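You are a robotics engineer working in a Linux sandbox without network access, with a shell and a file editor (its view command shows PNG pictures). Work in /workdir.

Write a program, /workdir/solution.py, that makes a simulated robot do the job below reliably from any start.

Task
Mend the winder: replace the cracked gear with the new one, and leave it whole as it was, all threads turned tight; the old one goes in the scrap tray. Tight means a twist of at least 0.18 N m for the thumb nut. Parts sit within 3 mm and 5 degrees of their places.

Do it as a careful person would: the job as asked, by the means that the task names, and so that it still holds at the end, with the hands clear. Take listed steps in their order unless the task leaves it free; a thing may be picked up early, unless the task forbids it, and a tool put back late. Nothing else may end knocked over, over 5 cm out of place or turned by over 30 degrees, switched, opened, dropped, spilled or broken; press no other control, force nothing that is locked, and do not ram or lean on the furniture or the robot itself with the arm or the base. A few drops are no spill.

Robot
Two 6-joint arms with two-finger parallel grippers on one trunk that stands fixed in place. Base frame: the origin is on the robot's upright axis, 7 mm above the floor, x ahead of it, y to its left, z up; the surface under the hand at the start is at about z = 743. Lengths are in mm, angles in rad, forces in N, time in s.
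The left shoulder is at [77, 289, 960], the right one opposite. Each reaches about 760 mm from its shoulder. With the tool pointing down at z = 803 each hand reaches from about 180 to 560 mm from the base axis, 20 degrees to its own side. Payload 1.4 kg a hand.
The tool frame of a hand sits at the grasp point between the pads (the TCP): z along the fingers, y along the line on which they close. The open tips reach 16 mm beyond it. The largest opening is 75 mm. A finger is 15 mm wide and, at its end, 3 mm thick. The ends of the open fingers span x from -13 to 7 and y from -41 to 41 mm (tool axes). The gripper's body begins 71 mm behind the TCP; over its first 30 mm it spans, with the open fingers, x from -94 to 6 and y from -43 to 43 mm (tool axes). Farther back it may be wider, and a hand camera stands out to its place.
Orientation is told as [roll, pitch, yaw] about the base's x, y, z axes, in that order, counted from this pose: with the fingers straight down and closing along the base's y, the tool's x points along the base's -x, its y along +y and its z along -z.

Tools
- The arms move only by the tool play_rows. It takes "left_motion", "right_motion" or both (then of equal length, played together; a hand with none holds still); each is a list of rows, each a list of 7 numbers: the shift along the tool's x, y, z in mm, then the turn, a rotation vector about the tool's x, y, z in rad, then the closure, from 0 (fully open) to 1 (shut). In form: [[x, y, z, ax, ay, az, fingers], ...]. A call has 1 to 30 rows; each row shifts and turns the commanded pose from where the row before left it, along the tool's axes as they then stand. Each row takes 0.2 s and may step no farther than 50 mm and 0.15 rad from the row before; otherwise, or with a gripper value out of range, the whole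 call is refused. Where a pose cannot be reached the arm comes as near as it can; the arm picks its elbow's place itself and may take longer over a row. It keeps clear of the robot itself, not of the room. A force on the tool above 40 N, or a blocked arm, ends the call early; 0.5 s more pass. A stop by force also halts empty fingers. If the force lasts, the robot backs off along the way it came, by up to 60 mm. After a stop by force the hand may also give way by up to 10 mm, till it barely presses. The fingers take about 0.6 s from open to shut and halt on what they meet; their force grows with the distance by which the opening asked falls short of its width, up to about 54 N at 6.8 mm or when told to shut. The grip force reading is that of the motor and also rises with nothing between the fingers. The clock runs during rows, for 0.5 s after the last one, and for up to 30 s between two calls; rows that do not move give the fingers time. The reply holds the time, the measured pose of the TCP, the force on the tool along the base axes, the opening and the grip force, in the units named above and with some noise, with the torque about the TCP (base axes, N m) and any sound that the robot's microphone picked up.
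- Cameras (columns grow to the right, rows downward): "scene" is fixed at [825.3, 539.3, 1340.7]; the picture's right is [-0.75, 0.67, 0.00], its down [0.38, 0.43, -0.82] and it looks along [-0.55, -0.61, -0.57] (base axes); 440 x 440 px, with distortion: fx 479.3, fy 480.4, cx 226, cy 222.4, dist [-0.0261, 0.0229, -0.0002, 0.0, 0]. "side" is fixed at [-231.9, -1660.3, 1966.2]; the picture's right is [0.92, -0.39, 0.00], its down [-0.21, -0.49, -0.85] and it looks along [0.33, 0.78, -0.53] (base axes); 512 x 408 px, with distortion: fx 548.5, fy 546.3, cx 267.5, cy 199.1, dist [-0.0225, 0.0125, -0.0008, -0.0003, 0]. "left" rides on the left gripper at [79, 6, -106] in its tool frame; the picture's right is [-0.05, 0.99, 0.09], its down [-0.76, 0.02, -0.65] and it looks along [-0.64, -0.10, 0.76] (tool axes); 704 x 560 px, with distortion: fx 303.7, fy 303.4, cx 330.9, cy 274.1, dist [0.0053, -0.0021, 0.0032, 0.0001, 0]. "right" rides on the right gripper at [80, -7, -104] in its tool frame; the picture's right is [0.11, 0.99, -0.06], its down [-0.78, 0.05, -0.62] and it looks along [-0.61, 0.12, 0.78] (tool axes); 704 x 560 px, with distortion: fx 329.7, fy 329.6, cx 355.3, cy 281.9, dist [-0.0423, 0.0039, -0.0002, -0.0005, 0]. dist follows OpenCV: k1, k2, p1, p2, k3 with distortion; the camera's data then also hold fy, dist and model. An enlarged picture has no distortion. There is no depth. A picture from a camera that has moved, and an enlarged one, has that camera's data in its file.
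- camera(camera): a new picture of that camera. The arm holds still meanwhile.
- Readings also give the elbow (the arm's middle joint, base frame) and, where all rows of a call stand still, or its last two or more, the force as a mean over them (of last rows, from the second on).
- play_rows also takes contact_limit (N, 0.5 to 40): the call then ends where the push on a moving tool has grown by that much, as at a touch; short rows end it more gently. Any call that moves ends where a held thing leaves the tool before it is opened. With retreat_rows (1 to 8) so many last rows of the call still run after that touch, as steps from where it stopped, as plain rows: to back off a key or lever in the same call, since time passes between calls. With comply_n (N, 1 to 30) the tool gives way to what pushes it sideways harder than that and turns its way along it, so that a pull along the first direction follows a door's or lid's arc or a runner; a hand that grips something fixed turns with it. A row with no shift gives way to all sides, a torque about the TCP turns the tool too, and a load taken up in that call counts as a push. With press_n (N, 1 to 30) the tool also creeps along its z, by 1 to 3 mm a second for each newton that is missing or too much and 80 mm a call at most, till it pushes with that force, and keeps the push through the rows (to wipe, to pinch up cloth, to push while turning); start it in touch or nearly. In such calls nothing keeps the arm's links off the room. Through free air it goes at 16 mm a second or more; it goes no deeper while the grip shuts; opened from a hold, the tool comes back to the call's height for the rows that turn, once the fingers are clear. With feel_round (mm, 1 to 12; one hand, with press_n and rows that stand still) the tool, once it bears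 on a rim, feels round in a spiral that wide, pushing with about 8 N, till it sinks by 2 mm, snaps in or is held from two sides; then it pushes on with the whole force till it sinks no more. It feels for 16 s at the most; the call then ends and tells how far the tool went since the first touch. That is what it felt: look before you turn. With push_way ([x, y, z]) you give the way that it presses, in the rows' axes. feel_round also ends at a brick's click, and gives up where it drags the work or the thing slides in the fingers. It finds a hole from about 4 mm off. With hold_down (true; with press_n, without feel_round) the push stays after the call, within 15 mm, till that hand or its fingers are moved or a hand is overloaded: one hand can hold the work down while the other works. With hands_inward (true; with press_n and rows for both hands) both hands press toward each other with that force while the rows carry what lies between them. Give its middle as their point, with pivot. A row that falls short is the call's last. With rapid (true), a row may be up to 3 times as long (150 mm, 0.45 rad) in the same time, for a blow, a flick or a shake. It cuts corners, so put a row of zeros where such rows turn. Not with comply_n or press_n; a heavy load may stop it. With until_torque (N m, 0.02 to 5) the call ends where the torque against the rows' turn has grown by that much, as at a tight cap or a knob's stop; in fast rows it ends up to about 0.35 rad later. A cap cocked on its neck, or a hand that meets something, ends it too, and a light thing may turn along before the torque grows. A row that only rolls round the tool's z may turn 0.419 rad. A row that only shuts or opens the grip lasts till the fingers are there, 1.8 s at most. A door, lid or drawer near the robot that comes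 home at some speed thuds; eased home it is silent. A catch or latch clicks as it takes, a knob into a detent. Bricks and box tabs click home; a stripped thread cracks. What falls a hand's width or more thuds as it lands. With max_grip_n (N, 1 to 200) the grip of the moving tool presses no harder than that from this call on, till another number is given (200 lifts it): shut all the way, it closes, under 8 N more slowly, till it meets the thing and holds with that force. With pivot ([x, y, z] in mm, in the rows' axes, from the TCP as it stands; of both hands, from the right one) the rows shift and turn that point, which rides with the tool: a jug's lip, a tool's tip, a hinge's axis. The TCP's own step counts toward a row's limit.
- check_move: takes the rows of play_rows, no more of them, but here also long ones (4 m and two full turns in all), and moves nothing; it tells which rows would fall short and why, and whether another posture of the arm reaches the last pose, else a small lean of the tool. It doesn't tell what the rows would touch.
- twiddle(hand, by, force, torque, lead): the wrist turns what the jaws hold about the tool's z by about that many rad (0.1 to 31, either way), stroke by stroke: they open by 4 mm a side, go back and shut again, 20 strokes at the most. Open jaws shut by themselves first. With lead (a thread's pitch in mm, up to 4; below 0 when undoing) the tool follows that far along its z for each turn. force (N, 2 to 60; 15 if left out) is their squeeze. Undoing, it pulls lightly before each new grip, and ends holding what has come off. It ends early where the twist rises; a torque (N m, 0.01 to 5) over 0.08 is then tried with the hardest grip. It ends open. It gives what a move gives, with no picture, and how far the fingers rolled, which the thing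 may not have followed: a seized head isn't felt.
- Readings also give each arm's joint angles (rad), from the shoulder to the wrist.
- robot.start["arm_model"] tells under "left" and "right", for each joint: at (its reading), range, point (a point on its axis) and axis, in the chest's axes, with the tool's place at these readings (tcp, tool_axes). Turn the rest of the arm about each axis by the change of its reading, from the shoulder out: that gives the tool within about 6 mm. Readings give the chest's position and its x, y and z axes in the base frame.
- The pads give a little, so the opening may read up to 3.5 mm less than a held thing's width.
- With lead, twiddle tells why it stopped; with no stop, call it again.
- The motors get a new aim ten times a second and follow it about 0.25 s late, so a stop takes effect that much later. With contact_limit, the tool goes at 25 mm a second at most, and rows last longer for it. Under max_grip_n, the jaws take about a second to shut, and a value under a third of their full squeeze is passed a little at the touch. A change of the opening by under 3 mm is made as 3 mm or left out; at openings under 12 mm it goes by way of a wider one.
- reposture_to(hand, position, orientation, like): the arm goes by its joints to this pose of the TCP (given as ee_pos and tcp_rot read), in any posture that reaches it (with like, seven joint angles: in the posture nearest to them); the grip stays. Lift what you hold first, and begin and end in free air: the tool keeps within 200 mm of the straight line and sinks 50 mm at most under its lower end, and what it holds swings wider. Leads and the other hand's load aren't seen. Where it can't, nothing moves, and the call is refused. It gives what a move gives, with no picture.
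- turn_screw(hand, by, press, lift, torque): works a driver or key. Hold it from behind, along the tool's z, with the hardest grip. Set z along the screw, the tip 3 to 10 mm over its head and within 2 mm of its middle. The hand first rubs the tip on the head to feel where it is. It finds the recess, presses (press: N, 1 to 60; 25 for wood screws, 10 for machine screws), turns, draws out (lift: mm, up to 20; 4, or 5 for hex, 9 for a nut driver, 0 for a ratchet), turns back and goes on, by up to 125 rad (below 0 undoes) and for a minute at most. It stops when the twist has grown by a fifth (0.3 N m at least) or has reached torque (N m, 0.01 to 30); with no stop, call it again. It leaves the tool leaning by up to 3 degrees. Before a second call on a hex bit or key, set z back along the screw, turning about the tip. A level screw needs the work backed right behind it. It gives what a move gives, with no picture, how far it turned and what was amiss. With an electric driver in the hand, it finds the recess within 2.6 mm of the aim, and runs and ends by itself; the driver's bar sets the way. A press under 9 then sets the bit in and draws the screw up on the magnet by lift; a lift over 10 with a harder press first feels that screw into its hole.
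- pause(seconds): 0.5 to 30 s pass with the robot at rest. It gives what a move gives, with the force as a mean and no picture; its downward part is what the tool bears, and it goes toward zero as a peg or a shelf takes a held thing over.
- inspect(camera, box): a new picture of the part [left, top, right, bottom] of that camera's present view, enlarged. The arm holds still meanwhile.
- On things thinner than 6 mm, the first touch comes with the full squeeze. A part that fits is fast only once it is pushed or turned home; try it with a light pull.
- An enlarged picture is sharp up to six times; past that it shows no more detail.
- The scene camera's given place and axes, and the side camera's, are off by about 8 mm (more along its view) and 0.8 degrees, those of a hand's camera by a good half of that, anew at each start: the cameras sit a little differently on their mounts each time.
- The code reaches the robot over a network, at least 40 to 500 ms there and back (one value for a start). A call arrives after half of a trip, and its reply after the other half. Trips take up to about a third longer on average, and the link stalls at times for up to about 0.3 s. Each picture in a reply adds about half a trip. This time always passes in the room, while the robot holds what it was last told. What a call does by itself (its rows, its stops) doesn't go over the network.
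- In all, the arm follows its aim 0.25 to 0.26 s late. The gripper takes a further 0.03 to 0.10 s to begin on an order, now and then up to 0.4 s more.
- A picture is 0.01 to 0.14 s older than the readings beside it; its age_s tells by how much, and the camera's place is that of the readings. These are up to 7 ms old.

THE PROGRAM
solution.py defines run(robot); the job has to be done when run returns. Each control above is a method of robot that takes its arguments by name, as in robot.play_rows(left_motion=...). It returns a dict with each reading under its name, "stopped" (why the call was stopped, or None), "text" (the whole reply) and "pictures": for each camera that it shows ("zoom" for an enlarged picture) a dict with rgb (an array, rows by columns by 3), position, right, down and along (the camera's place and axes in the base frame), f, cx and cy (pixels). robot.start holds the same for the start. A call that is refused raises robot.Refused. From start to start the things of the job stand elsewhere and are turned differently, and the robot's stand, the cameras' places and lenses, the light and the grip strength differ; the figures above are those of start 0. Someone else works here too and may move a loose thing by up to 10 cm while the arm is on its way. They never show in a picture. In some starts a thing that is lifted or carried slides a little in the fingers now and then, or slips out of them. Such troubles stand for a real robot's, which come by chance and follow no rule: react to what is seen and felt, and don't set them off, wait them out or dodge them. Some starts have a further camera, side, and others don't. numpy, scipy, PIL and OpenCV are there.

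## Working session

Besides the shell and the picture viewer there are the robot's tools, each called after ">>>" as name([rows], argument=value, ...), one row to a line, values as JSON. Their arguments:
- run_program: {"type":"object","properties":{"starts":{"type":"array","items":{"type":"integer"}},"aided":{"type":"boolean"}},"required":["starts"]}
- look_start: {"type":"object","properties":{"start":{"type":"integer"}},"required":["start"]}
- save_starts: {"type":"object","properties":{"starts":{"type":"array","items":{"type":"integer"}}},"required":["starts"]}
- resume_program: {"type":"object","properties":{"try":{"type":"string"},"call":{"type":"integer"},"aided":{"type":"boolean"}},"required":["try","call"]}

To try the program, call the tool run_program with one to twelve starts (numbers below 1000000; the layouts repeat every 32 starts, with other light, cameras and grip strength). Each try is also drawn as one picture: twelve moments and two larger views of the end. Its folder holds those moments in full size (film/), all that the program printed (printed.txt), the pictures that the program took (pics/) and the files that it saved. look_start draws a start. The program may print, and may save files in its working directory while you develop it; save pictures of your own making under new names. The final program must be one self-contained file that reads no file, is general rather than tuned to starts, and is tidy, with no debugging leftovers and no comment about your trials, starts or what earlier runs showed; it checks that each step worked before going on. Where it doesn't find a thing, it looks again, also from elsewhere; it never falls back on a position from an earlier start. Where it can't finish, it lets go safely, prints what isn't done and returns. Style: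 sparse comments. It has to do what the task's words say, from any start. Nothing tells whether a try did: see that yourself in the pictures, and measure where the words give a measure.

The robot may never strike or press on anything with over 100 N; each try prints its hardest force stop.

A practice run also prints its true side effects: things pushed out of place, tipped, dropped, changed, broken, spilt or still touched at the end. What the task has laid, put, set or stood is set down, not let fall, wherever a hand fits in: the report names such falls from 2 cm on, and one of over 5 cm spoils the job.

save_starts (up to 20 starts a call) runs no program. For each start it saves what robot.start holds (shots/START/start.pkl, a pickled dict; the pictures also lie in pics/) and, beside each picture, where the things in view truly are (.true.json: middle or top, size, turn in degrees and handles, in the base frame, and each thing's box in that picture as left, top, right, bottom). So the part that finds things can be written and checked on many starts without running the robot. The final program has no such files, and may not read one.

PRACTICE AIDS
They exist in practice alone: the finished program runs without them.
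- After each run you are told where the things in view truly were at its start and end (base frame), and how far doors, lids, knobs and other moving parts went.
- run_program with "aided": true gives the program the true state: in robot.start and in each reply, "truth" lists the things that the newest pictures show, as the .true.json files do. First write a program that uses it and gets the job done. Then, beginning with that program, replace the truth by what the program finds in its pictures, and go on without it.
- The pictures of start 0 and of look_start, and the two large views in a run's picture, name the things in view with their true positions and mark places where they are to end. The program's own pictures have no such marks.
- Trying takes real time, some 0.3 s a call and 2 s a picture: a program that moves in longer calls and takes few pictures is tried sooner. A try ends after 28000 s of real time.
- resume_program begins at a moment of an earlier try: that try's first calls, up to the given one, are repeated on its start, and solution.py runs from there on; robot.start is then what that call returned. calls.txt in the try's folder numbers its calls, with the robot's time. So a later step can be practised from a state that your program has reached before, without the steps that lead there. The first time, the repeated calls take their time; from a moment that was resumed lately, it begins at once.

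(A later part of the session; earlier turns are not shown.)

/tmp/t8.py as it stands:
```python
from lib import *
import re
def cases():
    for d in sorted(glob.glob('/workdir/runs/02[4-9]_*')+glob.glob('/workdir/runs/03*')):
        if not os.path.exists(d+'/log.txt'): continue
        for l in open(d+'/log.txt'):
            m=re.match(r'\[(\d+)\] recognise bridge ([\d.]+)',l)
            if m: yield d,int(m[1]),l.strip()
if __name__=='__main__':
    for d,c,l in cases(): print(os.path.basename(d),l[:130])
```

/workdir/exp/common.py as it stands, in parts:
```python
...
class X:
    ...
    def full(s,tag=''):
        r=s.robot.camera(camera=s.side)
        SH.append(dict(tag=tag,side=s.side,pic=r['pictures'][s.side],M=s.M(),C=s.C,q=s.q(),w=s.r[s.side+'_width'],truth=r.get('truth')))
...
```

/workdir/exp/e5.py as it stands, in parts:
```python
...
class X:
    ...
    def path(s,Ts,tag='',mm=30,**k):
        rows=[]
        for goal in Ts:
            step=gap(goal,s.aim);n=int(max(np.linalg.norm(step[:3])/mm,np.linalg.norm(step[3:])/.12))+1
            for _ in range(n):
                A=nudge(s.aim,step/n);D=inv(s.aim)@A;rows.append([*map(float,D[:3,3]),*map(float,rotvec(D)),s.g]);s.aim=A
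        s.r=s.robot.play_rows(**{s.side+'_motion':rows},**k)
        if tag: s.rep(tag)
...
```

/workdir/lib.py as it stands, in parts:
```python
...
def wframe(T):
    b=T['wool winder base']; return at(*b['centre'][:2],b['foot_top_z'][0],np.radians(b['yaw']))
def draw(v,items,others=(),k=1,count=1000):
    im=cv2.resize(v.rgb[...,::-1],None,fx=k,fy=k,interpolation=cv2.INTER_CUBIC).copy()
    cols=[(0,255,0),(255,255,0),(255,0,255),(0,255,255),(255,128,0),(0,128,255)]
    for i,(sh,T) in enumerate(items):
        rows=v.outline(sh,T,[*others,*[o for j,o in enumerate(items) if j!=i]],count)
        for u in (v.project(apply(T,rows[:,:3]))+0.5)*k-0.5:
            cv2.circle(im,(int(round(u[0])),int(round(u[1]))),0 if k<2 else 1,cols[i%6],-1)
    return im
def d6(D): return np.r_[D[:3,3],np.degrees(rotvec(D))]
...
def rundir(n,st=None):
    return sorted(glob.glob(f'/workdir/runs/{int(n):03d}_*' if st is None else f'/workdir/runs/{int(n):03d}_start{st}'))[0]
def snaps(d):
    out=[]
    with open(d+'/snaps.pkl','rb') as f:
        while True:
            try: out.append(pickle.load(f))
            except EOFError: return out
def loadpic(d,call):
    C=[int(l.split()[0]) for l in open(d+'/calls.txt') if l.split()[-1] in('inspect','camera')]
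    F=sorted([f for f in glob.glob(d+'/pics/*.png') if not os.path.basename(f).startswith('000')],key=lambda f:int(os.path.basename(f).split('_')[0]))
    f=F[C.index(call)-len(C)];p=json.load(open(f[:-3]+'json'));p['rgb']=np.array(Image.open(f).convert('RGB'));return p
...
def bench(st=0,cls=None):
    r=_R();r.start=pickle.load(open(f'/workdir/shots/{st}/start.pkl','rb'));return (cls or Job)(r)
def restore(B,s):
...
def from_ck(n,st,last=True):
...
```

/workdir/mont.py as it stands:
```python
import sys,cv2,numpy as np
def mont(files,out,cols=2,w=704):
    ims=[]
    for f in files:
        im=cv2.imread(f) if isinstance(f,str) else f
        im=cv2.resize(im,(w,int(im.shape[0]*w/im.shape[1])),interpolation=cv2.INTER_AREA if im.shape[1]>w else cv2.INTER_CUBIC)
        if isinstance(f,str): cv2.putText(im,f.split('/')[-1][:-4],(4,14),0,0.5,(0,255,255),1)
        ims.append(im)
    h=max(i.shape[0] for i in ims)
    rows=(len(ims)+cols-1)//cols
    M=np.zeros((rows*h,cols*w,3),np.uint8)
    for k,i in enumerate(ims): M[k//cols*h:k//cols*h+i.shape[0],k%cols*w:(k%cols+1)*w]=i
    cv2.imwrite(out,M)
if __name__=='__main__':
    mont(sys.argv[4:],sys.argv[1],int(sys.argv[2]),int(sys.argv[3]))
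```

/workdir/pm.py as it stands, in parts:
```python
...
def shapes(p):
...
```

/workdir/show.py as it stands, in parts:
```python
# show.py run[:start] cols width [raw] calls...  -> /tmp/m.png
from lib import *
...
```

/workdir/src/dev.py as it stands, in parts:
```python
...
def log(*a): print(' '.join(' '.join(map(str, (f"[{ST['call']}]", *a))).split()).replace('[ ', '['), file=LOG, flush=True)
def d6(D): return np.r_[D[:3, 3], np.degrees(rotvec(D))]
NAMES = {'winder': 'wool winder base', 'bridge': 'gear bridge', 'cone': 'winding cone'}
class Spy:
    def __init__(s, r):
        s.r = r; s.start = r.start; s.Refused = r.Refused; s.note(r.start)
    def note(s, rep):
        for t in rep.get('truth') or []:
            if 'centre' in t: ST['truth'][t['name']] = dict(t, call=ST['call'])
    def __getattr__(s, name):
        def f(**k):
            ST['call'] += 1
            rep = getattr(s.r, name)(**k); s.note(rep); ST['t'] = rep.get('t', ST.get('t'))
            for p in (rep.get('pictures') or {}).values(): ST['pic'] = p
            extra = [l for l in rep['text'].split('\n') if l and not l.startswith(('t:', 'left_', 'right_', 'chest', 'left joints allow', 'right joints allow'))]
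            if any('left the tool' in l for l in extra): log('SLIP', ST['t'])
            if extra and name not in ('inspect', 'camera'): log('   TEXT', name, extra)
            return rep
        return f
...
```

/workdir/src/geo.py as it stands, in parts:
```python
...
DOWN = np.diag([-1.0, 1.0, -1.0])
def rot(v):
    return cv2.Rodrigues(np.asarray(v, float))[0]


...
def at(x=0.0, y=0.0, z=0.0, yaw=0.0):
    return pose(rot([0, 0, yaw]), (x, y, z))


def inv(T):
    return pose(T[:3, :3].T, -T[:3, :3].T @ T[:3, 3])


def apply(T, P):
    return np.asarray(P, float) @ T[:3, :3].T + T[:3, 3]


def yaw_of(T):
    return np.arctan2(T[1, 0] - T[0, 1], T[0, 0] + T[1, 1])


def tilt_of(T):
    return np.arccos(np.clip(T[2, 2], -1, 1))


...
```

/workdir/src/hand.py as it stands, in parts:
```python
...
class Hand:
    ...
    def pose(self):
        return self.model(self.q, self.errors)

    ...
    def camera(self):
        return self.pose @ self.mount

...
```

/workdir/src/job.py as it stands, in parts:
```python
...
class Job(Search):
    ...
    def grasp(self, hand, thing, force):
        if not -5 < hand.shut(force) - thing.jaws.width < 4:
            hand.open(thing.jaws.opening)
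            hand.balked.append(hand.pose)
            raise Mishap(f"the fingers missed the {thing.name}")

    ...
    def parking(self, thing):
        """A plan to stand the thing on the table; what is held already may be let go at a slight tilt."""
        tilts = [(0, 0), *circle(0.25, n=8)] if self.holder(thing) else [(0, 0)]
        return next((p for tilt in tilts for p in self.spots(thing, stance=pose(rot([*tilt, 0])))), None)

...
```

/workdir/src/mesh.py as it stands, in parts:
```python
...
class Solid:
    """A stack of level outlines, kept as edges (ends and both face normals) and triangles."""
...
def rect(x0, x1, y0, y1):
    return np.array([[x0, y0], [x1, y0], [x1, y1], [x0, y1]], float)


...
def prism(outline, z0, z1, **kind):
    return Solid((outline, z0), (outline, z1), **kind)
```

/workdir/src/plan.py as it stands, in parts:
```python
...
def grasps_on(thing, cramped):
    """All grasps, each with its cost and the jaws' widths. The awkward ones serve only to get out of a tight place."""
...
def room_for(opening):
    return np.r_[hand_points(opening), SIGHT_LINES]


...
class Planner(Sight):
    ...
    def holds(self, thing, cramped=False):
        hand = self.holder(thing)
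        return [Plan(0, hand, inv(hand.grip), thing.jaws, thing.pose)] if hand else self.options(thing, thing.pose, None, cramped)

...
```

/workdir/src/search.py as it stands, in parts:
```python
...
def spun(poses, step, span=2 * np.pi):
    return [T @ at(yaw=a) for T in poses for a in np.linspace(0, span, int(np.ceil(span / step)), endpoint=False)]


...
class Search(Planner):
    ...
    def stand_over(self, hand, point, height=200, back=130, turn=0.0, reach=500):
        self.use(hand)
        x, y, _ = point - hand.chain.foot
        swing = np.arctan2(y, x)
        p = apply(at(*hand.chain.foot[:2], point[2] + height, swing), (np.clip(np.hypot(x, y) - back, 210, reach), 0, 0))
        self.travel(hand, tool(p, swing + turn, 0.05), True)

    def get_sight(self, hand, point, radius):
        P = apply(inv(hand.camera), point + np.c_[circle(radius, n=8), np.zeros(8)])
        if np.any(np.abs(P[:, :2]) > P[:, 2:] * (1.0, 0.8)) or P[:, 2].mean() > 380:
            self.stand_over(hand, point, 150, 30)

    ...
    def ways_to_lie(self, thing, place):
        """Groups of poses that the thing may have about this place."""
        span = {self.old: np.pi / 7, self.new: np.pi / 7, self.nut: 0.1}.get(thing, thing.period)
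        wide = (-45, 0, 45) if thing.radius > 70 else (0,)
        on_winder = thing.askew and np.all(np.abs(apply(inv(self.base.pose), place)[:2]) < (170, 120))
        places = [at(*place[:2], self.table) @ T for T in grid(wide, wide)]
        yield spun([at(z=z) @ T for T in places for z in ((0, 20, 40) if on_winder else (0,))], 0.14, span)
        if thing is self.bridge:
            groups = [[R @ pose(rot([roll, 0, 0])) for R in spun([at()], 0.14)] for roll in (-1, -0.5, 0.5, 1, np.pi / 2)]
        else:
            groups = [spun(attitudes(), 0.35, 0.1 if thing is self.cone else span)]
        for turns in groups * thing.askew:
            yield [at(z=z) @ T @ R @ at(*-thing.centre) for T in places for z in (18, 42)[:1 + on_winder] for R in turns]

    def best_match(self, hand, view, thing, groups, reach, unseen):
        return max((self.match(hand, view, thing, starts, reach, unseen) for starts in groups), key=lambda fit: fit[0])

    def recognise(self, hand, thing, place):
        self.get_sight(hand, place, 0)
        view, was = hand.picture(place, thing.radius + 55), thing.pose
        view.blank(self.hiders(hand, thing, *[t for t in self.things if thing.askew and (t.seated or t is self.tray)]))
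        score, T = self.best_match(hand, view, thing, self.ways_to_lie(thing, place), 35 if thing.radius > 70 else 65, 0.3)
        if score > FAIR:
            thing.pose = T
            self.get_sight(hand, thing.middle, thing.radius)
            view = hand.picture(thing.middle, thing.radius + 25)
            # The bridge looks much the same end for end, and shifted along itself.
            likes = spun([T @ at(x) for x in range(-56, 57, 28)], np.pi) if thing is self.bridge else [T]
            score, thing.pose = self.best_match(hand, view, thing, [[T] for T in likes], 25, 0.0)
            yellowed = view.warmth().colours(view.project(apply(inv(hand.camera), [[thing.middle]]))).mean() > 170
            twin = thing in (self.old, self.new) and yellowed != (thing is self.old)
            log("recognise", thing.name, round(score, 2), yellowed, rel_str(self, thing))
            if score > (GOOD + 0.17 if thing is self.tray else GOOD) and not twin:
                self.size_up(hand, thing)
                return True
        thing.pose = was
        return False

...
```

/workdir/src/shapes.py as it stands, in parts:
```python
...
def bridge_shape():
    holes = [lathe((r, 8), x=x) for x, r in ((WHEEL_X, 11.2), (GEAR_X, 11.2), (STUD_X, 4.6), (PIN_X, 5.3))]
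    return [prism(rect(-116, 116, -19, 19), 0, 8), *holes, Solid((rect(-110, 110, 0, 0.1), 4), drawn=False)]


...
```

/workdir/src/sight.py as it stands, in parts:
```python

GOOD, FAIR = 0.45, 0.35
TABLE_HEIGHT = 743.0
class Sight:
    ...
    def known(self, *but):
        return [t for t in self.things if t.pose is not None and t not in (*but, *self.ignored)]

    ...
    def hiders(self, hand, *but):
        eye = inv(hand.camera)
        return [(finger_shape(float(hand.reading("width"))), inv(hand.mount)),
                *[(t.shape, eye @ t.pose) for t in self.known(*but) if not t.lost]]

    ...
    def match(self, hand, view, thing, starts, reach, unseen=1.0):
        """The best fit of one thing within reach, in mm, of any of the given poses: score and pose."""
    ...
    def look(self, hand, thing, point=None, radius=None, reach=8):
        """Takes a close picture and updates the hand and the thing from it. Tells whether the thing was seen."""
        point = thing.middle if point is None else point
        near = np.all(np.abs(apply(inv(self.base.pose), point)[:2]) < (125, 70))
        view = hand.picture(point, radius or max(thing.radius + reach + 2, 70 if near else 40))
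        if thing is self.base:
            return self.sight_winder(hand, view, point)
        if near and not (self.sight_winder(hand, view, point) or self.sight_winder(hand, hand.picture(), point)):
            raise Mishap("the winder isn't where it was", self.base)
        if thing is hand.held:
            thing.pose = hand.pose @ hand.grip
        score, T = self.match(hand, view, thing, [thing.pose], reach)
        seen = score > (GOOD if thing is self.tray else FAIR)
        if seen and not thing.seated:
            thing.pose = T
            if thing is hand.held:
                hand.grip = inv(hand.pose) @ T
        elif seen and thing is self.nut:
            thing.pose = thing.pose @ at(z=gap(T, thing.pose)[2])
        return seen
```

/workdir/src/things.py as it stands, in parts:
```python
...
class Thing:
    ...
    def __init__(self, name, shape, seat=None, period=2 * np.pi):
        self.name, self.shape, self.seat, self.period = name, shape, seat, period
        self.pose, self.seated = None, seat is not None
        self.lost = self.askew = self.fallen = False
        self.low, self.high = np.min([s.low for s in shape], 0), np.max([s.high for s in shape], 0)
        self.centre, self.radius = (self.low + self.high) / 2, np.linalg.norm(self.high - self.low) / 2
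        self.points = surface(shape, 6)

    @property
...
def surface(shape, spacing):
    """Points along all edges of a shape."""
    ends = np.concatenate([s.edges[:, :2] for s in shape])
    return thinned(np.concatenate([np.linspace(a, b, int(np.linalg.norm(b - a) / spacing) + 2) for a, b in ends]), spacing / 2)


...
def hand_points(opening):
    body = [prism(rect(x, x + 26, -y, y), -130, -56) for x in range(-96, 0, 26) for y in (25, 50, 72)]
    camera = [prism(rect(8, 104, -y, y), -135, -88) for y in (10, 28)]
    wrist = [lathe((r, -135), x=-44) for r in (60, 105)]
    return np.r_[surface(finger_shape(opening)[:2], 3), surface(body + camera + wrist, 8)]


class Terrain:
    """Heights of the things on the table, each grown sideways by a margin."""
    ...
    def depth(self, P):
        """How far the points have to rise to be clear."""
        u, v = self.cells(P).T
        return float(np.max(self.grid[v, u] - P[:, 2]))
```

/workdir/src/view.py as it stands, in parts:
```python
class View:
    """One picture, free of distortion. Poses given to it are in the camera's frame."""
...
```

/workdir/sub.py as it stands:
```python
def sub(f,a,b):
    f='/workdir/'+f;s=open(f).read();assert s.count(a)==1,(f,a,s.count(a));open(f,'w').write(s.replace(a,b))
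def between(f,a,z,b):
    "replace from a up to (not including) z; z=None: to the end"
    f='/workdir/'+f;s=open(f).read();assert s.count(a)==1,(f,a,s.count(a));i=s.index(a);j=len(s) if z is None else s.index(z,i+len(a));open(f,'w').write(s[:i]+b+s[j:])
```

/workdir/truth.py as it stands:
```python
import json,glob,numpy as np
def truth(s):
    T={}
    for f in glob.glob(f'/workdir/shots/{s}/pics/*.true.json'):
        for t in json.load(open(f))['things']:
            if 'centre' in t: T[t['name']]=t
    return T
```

```bash
cd /workdir && cat > /tmp/t9.py <<'E'
import sys; sys.path.insert(0,'/tmp')
from t8 import *
C=list(cases())[int(sys.argv[1])::2]
for d,c,l in C:
    st=int(d.split('start')[-1]);B=bench(st%32)
    s=[s for s in snaps(d) if s['call']>=c][0];h=restore(B,s);v=View(loadpic(d,c));t=B.bridge
    if 'TRUE' not in l or float(l.split()[3])<.45: continue
    t.askew=True;t0=time.time()
    T=t.pose
    s1,T=B.best_match(h,v,t,[[X] for X in spun([T@at(x) for x in range(-56,57,28)],np.pi)],25,0.)
    s2,T=B.best_match(h,v,t,[[T@at(z=8)@pose(rot([r,0,0]))@at(z=-8)] for r in np.arange(-3,4)*.1],25,0.)
    t.pose=T;P=inv(B.base.pose)@T
    print(st,c,l.split()[3],f'{s1:.2f} {s2:.2f}',P[:3,3].round(),f'y{np.degrees(yaw_of(P)):.0f} t{np.degrees(tilt_of(P)):.0f}',l[l.index('TRUE'):],round(time.time()-t0,1),flush=True)
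E
export OMP_NUM_THREADS=1 OPENBLAS_NUM_THREADS=1; (./py /tmp/t9.py 0 > /tmp/o0 2>&1 & ./py /tmp/t9.py 1 > /tmp/o1 2>&1; wait); cat /tmp/o0 /tmp/o1 | sort -n | head -50
```

```text
65 319 0.7 0.70 0.71 [285.  72.   0.] y13 t1 TRUE [283 73 0] y14 t0 0.8
106 230 0.85 0.85 0.85 [240.  -5.  -1.] y-140 t2 TRUE [239 -5 0] y-140 t0 0.8
108 310 0.49 0.66 0.67 [468.  68.   5.] y74 t2 TRUE [470 73 0] y75 t0 0.8
128 212 0.62 0.63 0.69 [-124.   26.   18.] y27 t13 TRUE [-124 26 0] y28 t14 0.8
128 273 0.55 0.16 0.30 [-110.   34.   12.] y14 t13 TRUE [-194 7 0] y13 t7 0.8
128 337 0.68 0.69 0.78 [-20.  33.  30.] y4 t3 TRUE [-20 33 27] y5 t4 0.8
128 384 0.6 0.65 0.65 [-263.    0.   -0.] y-1 t19 TRUE [-264 -4 0] y0 t0 0.8
128 444 0.75 0.73 0.76 [-120.   34.   28.] y3 t0 TRUE [-119 33 28] y3 t1 0.8
128 492 0.57 0.64 0.65 [-268.   -7.   -1.] y-2 t20 TRUE [-269 -13 0] y-2 t0 0.8
129 208 0.74 0.74 0.74 [-87. -88.  -2.] y0 t1 TRUE [-87 -88 0] y0 t0 0.8
129 251 0.87 0.85 0.85 [-98. -81.   7.] y-1 t29 TRUE [-97 -84 0] y-1 t29 0.8
130 205 0.7 0.70 0.74 [24. 33. 28.] y-1 t1 TRUE [25 34 28] y-1 t2 0.8
130 256 0.78 0.78 0.79 [295.  -8.  -1.] y-134 t1 TRUE [296 -9 0] y-134 t0 0.8
130 316 0.77 0.76 0.78 [26. 32. 28.] y-0 t1 TRUE [25 32 29] y0 t2 0.8
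130 367 0.81 0.81 0.81 [245.   6.  -2.] y-115 t3 TRUE [245 6 0] y-115 t0 0.8
130 440 0.77 0.76 0.79 [77. 43. 16.] y-24 t1 TRUE [78 43 18] y-24 t0 0.8
130 489 0.82 0.82 0.82 [249.   2.  -2.] y-120 t2 TRUE [249 2 0] y-119 t0 0.8
131 257 0.51 0.36 0.45 [ -1. -52.   2.] y180 t17 TRUE [116 -557 -750] y-79 t0 0.6
132 241 0.78 0.78 0.79 [ 76. -38.  21.] y-3 t7 TRUE [73 -40 11] y-3 t7 0.9
132 292 0.6 0.61 0.80 [259. -88.   1.] y-0 t1 TRUE [260 -88 0] y0 t0 0.8
132 324 0.77 0.79 0.80 [256. -73.   3.] y-3 t1 TRUE [260 -73 0] y-3 t0 0.8
132 385 0.83 0.83 0.83 [120. -26.  18.] y13 t8 TRUE [124 -25 0] y13 t8 0.8
132 471 0.82 0.81 0.81 [138. -32.  16.] y3 t7 TRUE [143 -33 0] y3 t7 0.8
132 552 0.82 0.82 0.82 [ 91. -45.  19.] y3 t6 TRUE [88 -47 9] y3 t174 0.8
132 607 0.81 0.81 0.80 [197. -37.  11.] y-0 t5 TRUE [196 -37 0] y0 t175 0.8
134 236 0.57 0.57 0.70 [-23. -26.  34.] y-1 t21 TRUE [-23 -28 29] y-1 t20 0.8
136 218 0.79 0.78 0.79 [42. 36. 28.] y-2 t12 TRUE [42 35 15] y-3 t13 0.8
137 219 0.74 0.75 0.75 [94. 38. 15.] y-25 t5 TRUE [93 37 18] y-25 t180 0.8
137 267 0.71 0.71 0.75 [307.  52.  -2.] y-96 t3 TRUE [307 53 0] y-96 t180 0.8
137 351 0.77 0.76 0.77 [32. 41. 27.] y-6 t13 TRUE [32 41 16] y-7 t166 0.8
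140 231 0.78 0.78 0.79 [63. 44. 23.] y-17 t8 TRUE [64 44 14] y-17 t8 0.8
140 290 0.79 0.80 0.82 [380. -59.   1.] y-2 t1 TRUE [377 -56 0] y-1 t0 0.8
140 353 0.83 0.83 0.84 [96. 35. 19.] y-16 t6 TRUE [96 35 8] y-16 t174 0.8
140 408 0.77 0.77 0.77 [394.  24.  -1.] y46 t1 TRUE [390 25 0] y46 t180 0.8
140 478 0.86 0.86 0.86 [ 0. -1. 32.] y-0 t0 TRUE [-1 1 33] y0 t180 0.8
140 540 0.8 0.80 0.80 [294.  55.   1.] y7 t1 TRUE [292 56 0] y7 t0 0.9
143 214 0.82 0.81 0.82 [-50.  33.  28.] y0 t2 TRUE [-49 32 26] y0 t2 0.8
143 263 0.58 0.57 0.56 [-223.   25.   -4.] y30 t1 TRUE [-153 65 0] y31 t0 0.8
```

```bash
cd /workdir && cat > /tmp/t7.py <<'E'
from lib import *
ims=[]
for st,c in ((128,273),(128,384),(128,492),(143,263)):
    d=rundir(27,st);B=bench(st%32)
    s=[s for s in snaps(d) if s['call']>=c][0];h=restore(B,s);v=View(loadpic(d,c));t=B.bridge
    tr=s['truth'];b=tr['wool winder base'];g=tr['gear bridge']
    Q=inv(at(*b['centre'][:2],b['foot_top_z'][0],np.radians(b['yaw'])))@at(*g['centre'][:2],g['foot_top_z'][0],np.radians(g['yaw']))
    t.askew=True
    sc,T=B.match(h,v,t,[B.base.pose@Q],8,0.);print(st,c,sc,tilt_of(T),(inv(B.base.pose)@T)[:3,3],apply(inv(B.base.pose),h.camera[:3,3]))
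    im=draw(v,[(t.shape,inv(h.camera)@T)],B.hiders(h,t),k=2,count=200);cv2.putText(im,f'{st}:{c}',(10,50),0,2,(0,255,255),3);ims.append(im)
mont(ims,'/tmp/m.png',2,800)
E
./py /tmp/t7.py | head
```

```text
128 273 0.0 0.2500243911362051 [-194.94   13.12    4.74] [-267.62  -88.75  274.25]
128 384 0.7108459901732886 0.00990611060307995 [-263.17   -3.     -0.88] [-317.27 -107.81  260.68]
128 492 0.7686194353093542 0.008122406706064266 [-268.78  -11.34   -0.98] [-323.33 -119.69  260.3 ]
143 263 0.0 0.1488686030783988 [-153.76   67.42   -3.7 ] [-217.07  -34.07  251.68]
```

View /tmp/m.png

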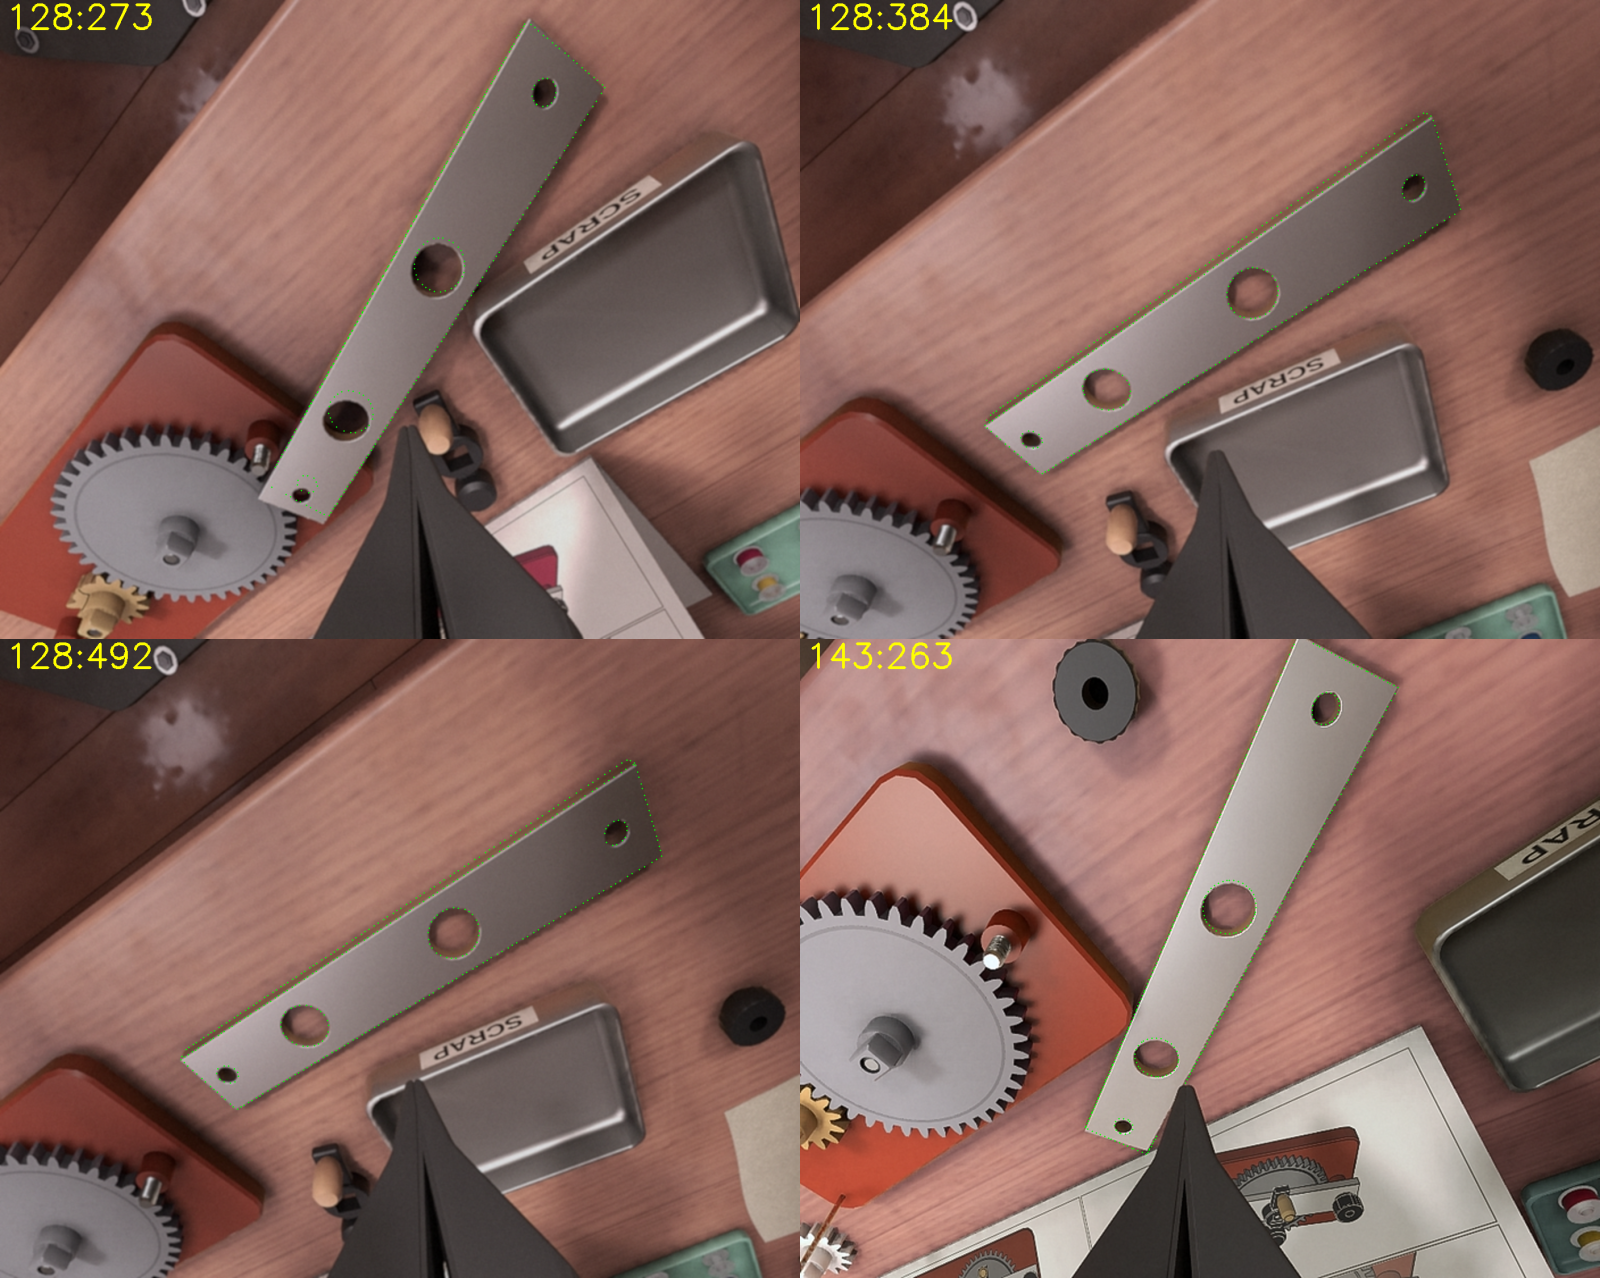

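```bash
cd /workdir && cat src/mesh.py | head -80; cat > /tmp/t9.py <<'E'
import sys; sys.path.insert(0,'/tmp')
from t8 import *
C=list(cases())[int(sys.argv[1])::2]
for d,c,l in C:
    st=int(d.split('start')[-1]);B=bench(st%32)
    s=[s for s in snaps(d) if s['call']>=c][0];h=restore(B,s);v=View(loadpic(d,c));t=B.bridge
    if 'TRUE' not in l or float(l.split()[3])<.45: continue
    t.askew=True;t0=time.time();T0=t.pose;full=t.shape;out=''
    top=[Solid((rect(-116,116,-19,19),8)),*full[1:]]
    for sh in ([prism(rect(-116,116,-19,19),0,8,drawn=False),*top],full+top):
        t.shape=sh;T=T0
        s1,T=B.best_match(h,v,t,[[X] for X in spun([T@at(x) for x in range(-56,57,28)],np.pi)],25,0.)
        s2,T=B.best_match(h,v,t,[[T@at(z=8)@pose(rot([r,0,0]))@at(z=-8)] for r in np.arange(-3,4)*.1],25,0.)
        P=inv(B.base.pose)@T
        out+=f'| {s1:.2f} {s2:.2f} {P[:3,3].round().astype(int)} y{np.degrees(yaw_of(P)):.0f} t{np.degrees(tilt_of(P)):.0f} '
    print(st,c,' '.join(out.split()),l[l.index('TRUE'):],flush=True)
E
export OMP_NUM_THREADS=1 OPENBLAS_NUM_THREADS=1; (./py /tmp/t9.py 0 > /tmp/o0 2>&1 & ./py /tmp/t9.py 1 > /tmp/o1 2>&1; wait); cat /tmp/o0 /tmp/o1 | sort -n | head -50
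```

```text
def unit(v):
    return v / np.maximum(np.linalg.norm(v, axis=-1, keepdims=True), 1e-9)


class Solid:
    """A stack of level outlines, kept as edges (ends and both face normals) and triangles."""

    def __init__(self, *levels, tone=0, drawn=True, creased=True):
        R = np.array([np.c_[o, np.full(len(o), float(z))] for o, z in levels])
        nxt = np.roll(R, -1, 1)
        up = np.tile([0.0, 0, 1], (1, R.shape[1], 1))
        side = unit(np.cross(nxt[1:] - R[:-1], R[1:] - nxt[:-1]))
        N = np.concatenate([-up if len(R) > 1 else up, side, up])
        level = np.stack([R, nxt, N[:-1], N[1:]], 2)
        rising = np.stack([R[:-1], R[1:], np.roll(side, 1, 1), side], 2)
        self.edges = np.concatenate([level, rising]).reshape(-1, 4, 3)
        self.sharp = (np.sum(self.edges[:, 2] * self.edges[:, 3], 1) < 0.8) & creased | (len(R) == 1)
        mid = np.broadcast_to(R.mean(1, keepdims=True), R.shape)
        faces = [(R[:-1], nxt[:-1], nxt[1:]), (R[:-1], nxt[1:], R[1:])]
        if len(R) > 1:
            faces += [(mid[:1], nxt[:1], R[:1]), (mid[-1:], R[-1:], nxt[-1:])]
        self.faces = np.concatenate([np.stack(f, 2) for f in faces]).reshape(-1, 3, 3)
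        self.low, self.high = R.min((0, 1)), R.max((0, 1))
        self.tone, self.drawn = tone, drawn

    def hides(self, eye, P):
        rays = P - eye
        with np.errstate(divide="ignore", invalid="ignore"):
            t0, t1 = (self.low - eye) / rays, (self.high - eye) / rays
        near = np.minimum(t0, t1).max(1) < np.minimum(np.maximum(t0, t1).min(1), 1)
        if not near.any() or not len(self.faces):
            return np.zeros(len(P), bool)
        F = self.faces - eye
        normals = np.cross(F, np.roll(F, -1, 1))
        volume = np.sum(normals[:, 0] * F[:, 2], 1)
        front = volume < -1e-6
        k = (normals[front] / volume[front, None, None]) @ rays[near].T
        near[near] = ((k.min(1) >= 0) & (k.sum(1) > 1.001)).any(0)
        return near


def circle(r, x=0.0, y=0.0, n=40):
    a = np.arange(n) * 2 * np.pi / n
    return np.c_[x + r * np.cos(a), y + r * np.sin(a)]


def rect(x0, x1, y0, y1):
    return np.array([[x0, y0], [x1, y0], [x1, y1], [x0, y1]], float)


def square(h):
    return rect(-h, h, -h, h)


def rounded(hx, hy, r, n=5):
    a = np.linspace(0, np.pi / 2, n)
    corners = [(1, 1), (-1, 1), (-1, -1), (1, -1)]
    return np.concatenate([np.c_[sx * (hx - r) + r * np.cos(a + k * np.pi / 2),
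                                 sy * (hy - r) + r * np.sin(a + k * np.pi / 2)]
                           for k, (sx, sy) in enumerate(corners)])


def toothed(count, flank, phase=0.0):
    """Gear outline from one flank, given as (radius, half width) from root to tip."""
    r, half = np.array(flank, float).T
    a = (np.r_[-half / r, (half / r)[::-1]] + (np.arange(count)[:, None] + phase) * 2 * np.pi / count).ravel()
    return np.tile(np.r_[r, r[::-1]], count)[:, None] * np.c_[np.cos(a), np.sin(a)]


def lathe(*profile, x=0.0, y=0.0, **kind):
    return Solid(*[(circle(r, x, y), z) for r, z in profile], **kind)


def prism(outline, z0, z1, **kind):
    return Solid((outline, z0), (outline, z1), **kind)
65 319 | 0.82 0.82 [285 72 0] y13 t1 | 0.76 0.77 [285 72 0] y13 t1 TRUE [283 73 0] y14 t0
106 230 | 0.85 0.86 [240 -5 -2] y-140 t2 | 0.86 0.86 [240 -5 -2] y-140 t2 TRUE [239 -5 0] y-140 t0
108 310 | 0.80 0.81 [472 71 1] y75 t0 | 0.72 0.72 [470 70 3] y74 t1 TRUE [470 73 0] y75 t0
128 212 | 0.80 0.80 [-124 26 18] y27 t13 | 0.63 0.65 [-125 28 19] y28 t9 TRUE [-124 26 0] y28 t14
128 273 | 0.85 0.85 [-194 9 14] y13 t7 | 0.74 0.74 [-194 9 14] y13 t7 TRUE [-194 7 0] y13 t7
128 337 | 0.82 0.82 [-20 32 30] y4 t3 | 0.75 0.77 [-20 33 30] y4 t3 TRUE [-20 33 27] y5 t4
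128 384 | 0.85 0.85 [-263 -3 -1] y-1 t0 | 0.64 0.65 [-263 1 0] y-1 t19 TRUE [-264 -4 0] y0 t0
128 444 | 0.83 0.83 [-120 34 28] y3 t0 | 0.79 0.77 [-120 34 28] y3 t0 TRUE [-119 33 28] y3 t1
128 492 | 0.83 0.83 [-269 -12 -1] y-2 t0 | 0.59 0.80 [-269 -11 -1] y-2 t0 TRUE [-269 -13 0] y-2 t0
129 208 | 0.80 0.81 [-87 -88 -2] y0 t1 | 0.77 0.77 [-87 -88 -2] y0 t1 TRUE [-87 -88 0] y0 t0
129 251 | 0.87 0.87 [-98 -81 8] y-1 t33 | 0.85 0.85 [-98 -81 7] y-1 t30 TRUE [-97 -84 0] y-1 t29
130 205 | 0.74 0.77 [24 33 29] y-1 t1 | 0.72 0.76 [24 33 28] y-1 t1 TRUE [25 34 28] y-1 t2
130 256 | 0.77 0.78 [295 -8 -1] y-134 t1 | 0.79 0.79 [295 -8 -1] y-134 t1 TRUE [296 -9 0] y-134 t0
130 316 | 0.78 0.79 [26 31 29] y-0 t1 | 0.76 0.78 [26 31 29] y-0 t1 TRUE [25 32 29] y0 t2
130 367 | 0.80 0.80 [245 6 -2] y-115 t3 | 0.81 0.81 [245 6 -2] y-115 t3 TRUE [245 6 0] y-115 t0
130 440 | 0.79 0.80 [77 43 16] y-24 t1 | 0.77 0.79 [77 43 16] y-24 t1 TRUE [78 43 18] y-24 t0
130 489 | 0.82 0.82 [249 2 -1] y-120 t2 | 0.82 0.82 [249 2 -2] y-120 t2 TRUE [249 2 0] y-119 t0
131 257 | 0.35 0.30 [ 82 -57 2] y-178 t16 | 0.47 0.45 [ 2 -62 9] y-180 t43 TRUE [116 -557 -750] y-79 t0
132 241 | 0.81 0.81 [ 76 -38 21] y-3 t7 | 0.79 0.79 [ 76 -38 21] y-3 t7 TRUE [73 -40 11] y-3 t7
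132 292 | 0.82 0.83 [259 -88 1] y-0 t1 | 0.79 0.82 [259 -88 1] y-0 t1 TRUE [260 -88 0] y0 t0
132 324 | 0.82 0.82 [256 -73 3] y-3 t1 | 0.78 0.80 [256 -73 3] y-3 t1 TRUE [260 -73 0] y-3 t0
132 385 | 0.86 0.86 [120 -26 18] y13 t8 | 0.84 0.84 [120 -26 18] y13 t8 TRUE [124 -25 0] y13 t8
132 471 | 0.83 0.83 [138 -32 16] y4 t7 | 0.82 0.83 [138 -32 16] y3 t7 TRUE [143 -33 0] y3 t7
132 552 | 0.83 0.83 [ 91 -46 20] y3 t6 | 0.82 0.82 [ 91 -46 20] y3 t6 TRUE [88 -47 9] y3 t174
132 607 | 0.84 0.83 [197 -37 12] y-0 t5 | 0.83 0.83 [197 -37 11] y-0 t5 TRUE [196 -37 0] y0 t175
134 236 | 0.86 0.86 [-23 -26 35] y-1 t21 | 0.80 0.82 [-23 -26 34] y-1 t21 TRUE [-23 -28 29] y-1 t20
136 218 | 0.81 0.82 [42 35 28] y-2 t12 | 0.78 0.79 [42 36 28] y-2 t12 TRUE [42 35 15] y-3 t13
137 219 | 0.82 0.83 [94 37 17] y-25 t1 | 0.77 0.80 [94 37 16] y-25 t2 TRUE [93 37 18] y-25 t180
137 267 | 0.82 0.83 [307 52 -2] y-96 t3 | 0.78 0.80 [307 52 -2] y-96 t3 TRUE [307 53 0] y-96 t180
137 351 | 0.79 0.79 [32 41 27] y-6 t13 | 0.77 0.78 [32 41 27] y-6 t13 TRUE [32 41 16] y-7 t166
140 231 | 0.83 0.83 [63 44 23] y-17 t7 | 0.80 0.80 [63 44 23] y-17 t7 TRUE [64 44 14] y-17 t8
140 290 | 0.84 0.84 [380 -60 1] y-2 t1 | 0.81 0.82 [380 -59 1] y-2 t1 TRUE [377 -56 0] y-1 t0
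140 353 | 0.87 0.87 [96 34 19] y-16 t6 | 0.85 0.85 [96 34 19] y-16 t6 TRUE [96 35 8] y-16 t174
140 408 | 0.78 0.78 [394 23 0] y46 t2 | 0.78 0.78 [394 24 -1] y46 t1 TRUE [390 25 0] y46 t180
140 478 | 0.85 0.85 [ 0 -1 32] y-0 t0 | 0.84 0.85 [ 0 -1 32] y-0 t0 TRUE [-1 1 33] y0 t180
140 540 | 0.82 0.82 [294 55 1] y7 t1 | 0.81 0.81 [294 55 1] y7 t1 TRUE [292 56 0] y7 t0
143 214 | 0.86 0.87 [-50 33 29] y1 t2 | 0.84 0.85 [-50 33 28] y0 t2 TRUE [-49 32 26] y0 t2
143 263 | 0.90 0.90 [-153 66 -1] y30 t2 | 0.79 0.81 [-153 66 -1] y30 t2 TRUE [-153 65 0] y31 t0
```

```bash
cd /workdir && cat > /tmp/t10.py <<'E'
from lib import *
import re
rng=np.random.default_rng(0);R=[]
for d in sorted(glob.glob('/workdir/runs/026_*'))[int(sys.argv[1])::2]:
    st=int(d.split('start')[-1]);B=bench(st%32);t=B.bridge;full=t.shape
    top=[prism(rect(-116,116,-19,19),0,8,drawn=False),Solid((rect(-116,116,-19,19),8)),*full[1:]]
    D=[]
    for s in snaps(d):
        if s['tag']!='bridge': continue
        try: v=View(loadpic(d,s['call']))
        except Exception: continue
        h=restore(B,s);T0=at(*rng.normal(0,[.7,.7,.7]))@t.pose;o=[]
        for sh in (full,top):
            t.shape=sh;o.append(B.match(h,v,t,[T0],8))
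        t.shape=full
        D.append(np.r_[o[0][0],o[1][0],d6(inv(o[0][1])@o[1][1]),bool(h.held)])
    D=np.array(D);print(st,len(D),'score min',D[:,:2].min(0),'mean',D[:,:2].mean(0),'diff mean',D[:,2:8].mean(0),'max',np.abs(D[:,2:8]).max(0),flush=True)
E
export OMP_NUM_THREADS=1 OPENBLAS_NUM_THREADS=1; (./py /tmp/t10.py 0 > /tmp/o0 2>&1 & ./py /tmp/t10.py 1 > /tmp/o1 2>&1; wait); cat /tmp/o0 /tmp/o1 | sort -n | head -50
```

```text
70 21 score min [0.67 0.74] mean [0.79 0.82] diff mean [-0.03 -0.01 -0.01 -0.   -0.02  0.  ] max [1.37 0.14 0.36 0.14 0.1  0.04]
71 22 score min [0.72 0.72] mean [0.79 0.8 ] diff mean [-0.   -0.01  0.   -0.    0.    0.  ] max [0.04 0.16 0.04 0.1  0.15 0.08]
96 20 score min [0.67 0.69] mean [0.8 0.8] diff mean [ 0.01 -0.05  0.07  0.03  0.04  0.03] max [0.15 1.01 1.29 0.84 0.72 0.62]
97 19 score min [0.6  0.74] mean [0.81 0.83] diff mean [-0.02 -0.04  0.01 -0.05 -0.01  0.02] max [0.22 1.26 0.64 0.98 0.44 0.45]
99 4 score min [0.68 0.68] mean [0.73 0.73] diff mean [-0.61  0.    0.05  0.02 -0.05  0.  ] max [2.39 0.01 0.21 0.16 0.21 0.01]
101 20 score min [0.64 0.65] mean [0.73 0.74] diff mean [-0.03 -0.02  0.02  0.02  0.02 -0.01] max [0.44 0.48 0.4  0.25 0.19 0.18]
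102 45 score min [0.7  0.71] mean [0.8  0.81] diff mean [ 0.   -0.   -0.    0.01 -0.    0.  ] max [0.13 0.06 0.17 0.06 0.13 0.07]
103 24 score min [0.7  0.75] mean [0.79 0.81] diff mean [ 0.   -0.    0.   -0.    0.01  0.01] max [0.07 0.19 0.19 0.17 0.13 0.06]
106 20 score min [0.66 0.69] mean [0.76 0.77] diff mean [ 0.01 -0.04  0.06  0.02  0.03  0.02] max [0.13 0.83 1.16 0.63 0.51 0.44]
107 24 score min [0.61 0.61] mean [0.79 0.8 ] diff mean [-0.   -0.01 -0.   -0.01  0.01 -0.  ] max [0.08 0.25 0.12 0.09 0.21 0.17]
108 51 score min [0.03 0.03] mean [0.44 0.46] diff mean [-0.18  0.07 -0.09  0.02  0.07  0.03] max [3.73 2.06 3.01 0.91 0.49 0.57]
110 21 score min [0.58 0.62] mean [0.75 0.75] diff mean [-0.   -0.02 -0.01  0.02  0.02  0.03] max [0.1  0.49 0.16 0.41 0.4  0.58]
```

```bash
cd /workdir && cp -r src old/src27 && cat > /tmp/e.py <<'E'
from sub import *
sub('src/shapes.py','''    return [prism(rect(-116, 116, -19, 19), 0, 8), *holes, Solid((rect(-110, 110, 0, 0.1), 4), drawn=False)]''',
'''    face = rect(-116, 116, -19, 19)
    # Its sides mirror what lies beside them, so only the top is looked for.
    return [Solid((face, 8)), *holes, prism(face, 0, 8, drawn=False), Solid((rect(-110, 110, 0, 0.1), 4), drawn=False)]''')
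sub('src/things.py','''        self.points = surface(shape, 6)
''','''        self.points, self.large = surface(shape, 6), self.radius > 70
''')
sub('src/sight.py','score > (GOOD if thing is self.tray else FAIR)','score > (GOOD if thing.large else FAIR)')
sub('src/sight.py','GOOD, FAIR = 0.45, 0.35','SURE, GOOD, FAIR = 0.62, 0.45, 0.35')
sub('src/search.py','(GOOD + 0.17 if thing is self.tray else GOOD)','(SURE if thing.large else GOOD)')
sub('src/search.py','(-45, 0, 45) if thing.radius > 70','(-45, 0, 45) if thing.large')
sub('src/search.py','35 if thing.radius > 70 else','35 if thing.large else')
sub('src/search.py','self.stand_over(hand, point, 150, 30)','self.stand_over(hand, point, max(150, 1.9 * radius), 30)')
E
./py /tmp/e.py; cat > /tmp/t11.py <<'E'
from lib import *
for st in (136,137):
    B=from_ck(27,st);t=B.bridge
    print(st,t.askew,t.fallen,t.lost,d6(inv(B.base.pose)@t.pose))
    for cr in (False,True):
        G=list(grasps_on(t,cr));own=Terrain([t],-np.inf,2);oth=Terrain(B.known(t),B.table,2 if cr else 6)
        print(cr,len(G),'own',sum(own.depth(apply(t.pose@g,hand_points(j.opening)))<0 for c,g,j in G),'oth',np.sort([oth.depth(apply(t.pose@g,room_for(j.opening))) for c,g,j in G])[:12],len(B.holds(t,cr)))
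        for p in B.holds(t,cr)[:4]: print('  ',p.hand.side,p.cost,p.grasp[:3,3],tilt_of(p.grasp@pose(DOWN)))
    print(B.parking(t))
E
./py /tmp/t11.py | head -40
```

```text
136 True False True [ 42.25  35.85  27.65 -11.05   5.56  -2.48]
False 42 own 39 oth [-7.34 -7.32 -7.25 -7.14 -7.02 -6.35 -6.31 -5.95  0.19  6.11  9.88 15.15] 0
True 154 own 40 oth [-12.29 -12.19 -12.08 -11.96 -10.75  -6.95  -6.77  -6.75  -6.72  -6.67  -6.56  -6.53] 0
None
137 True False True [ 31.63  41.2   26.88 -11.51   5.27  -6.29]
False 42 own 39 oth [-6.88 -6.37 -6.35 -6.29 -5.94 -5.5  -5.47 -3.34 -3.3  -3.2  -3.1  -2.52] 0
True 154 own 17 oth [-10.64 -10.62 -10.56  -9.93  -9.77  -9.74  -9.73  -9.61  -8.23  -8.22  -8.19  -8.15] 0
None
```

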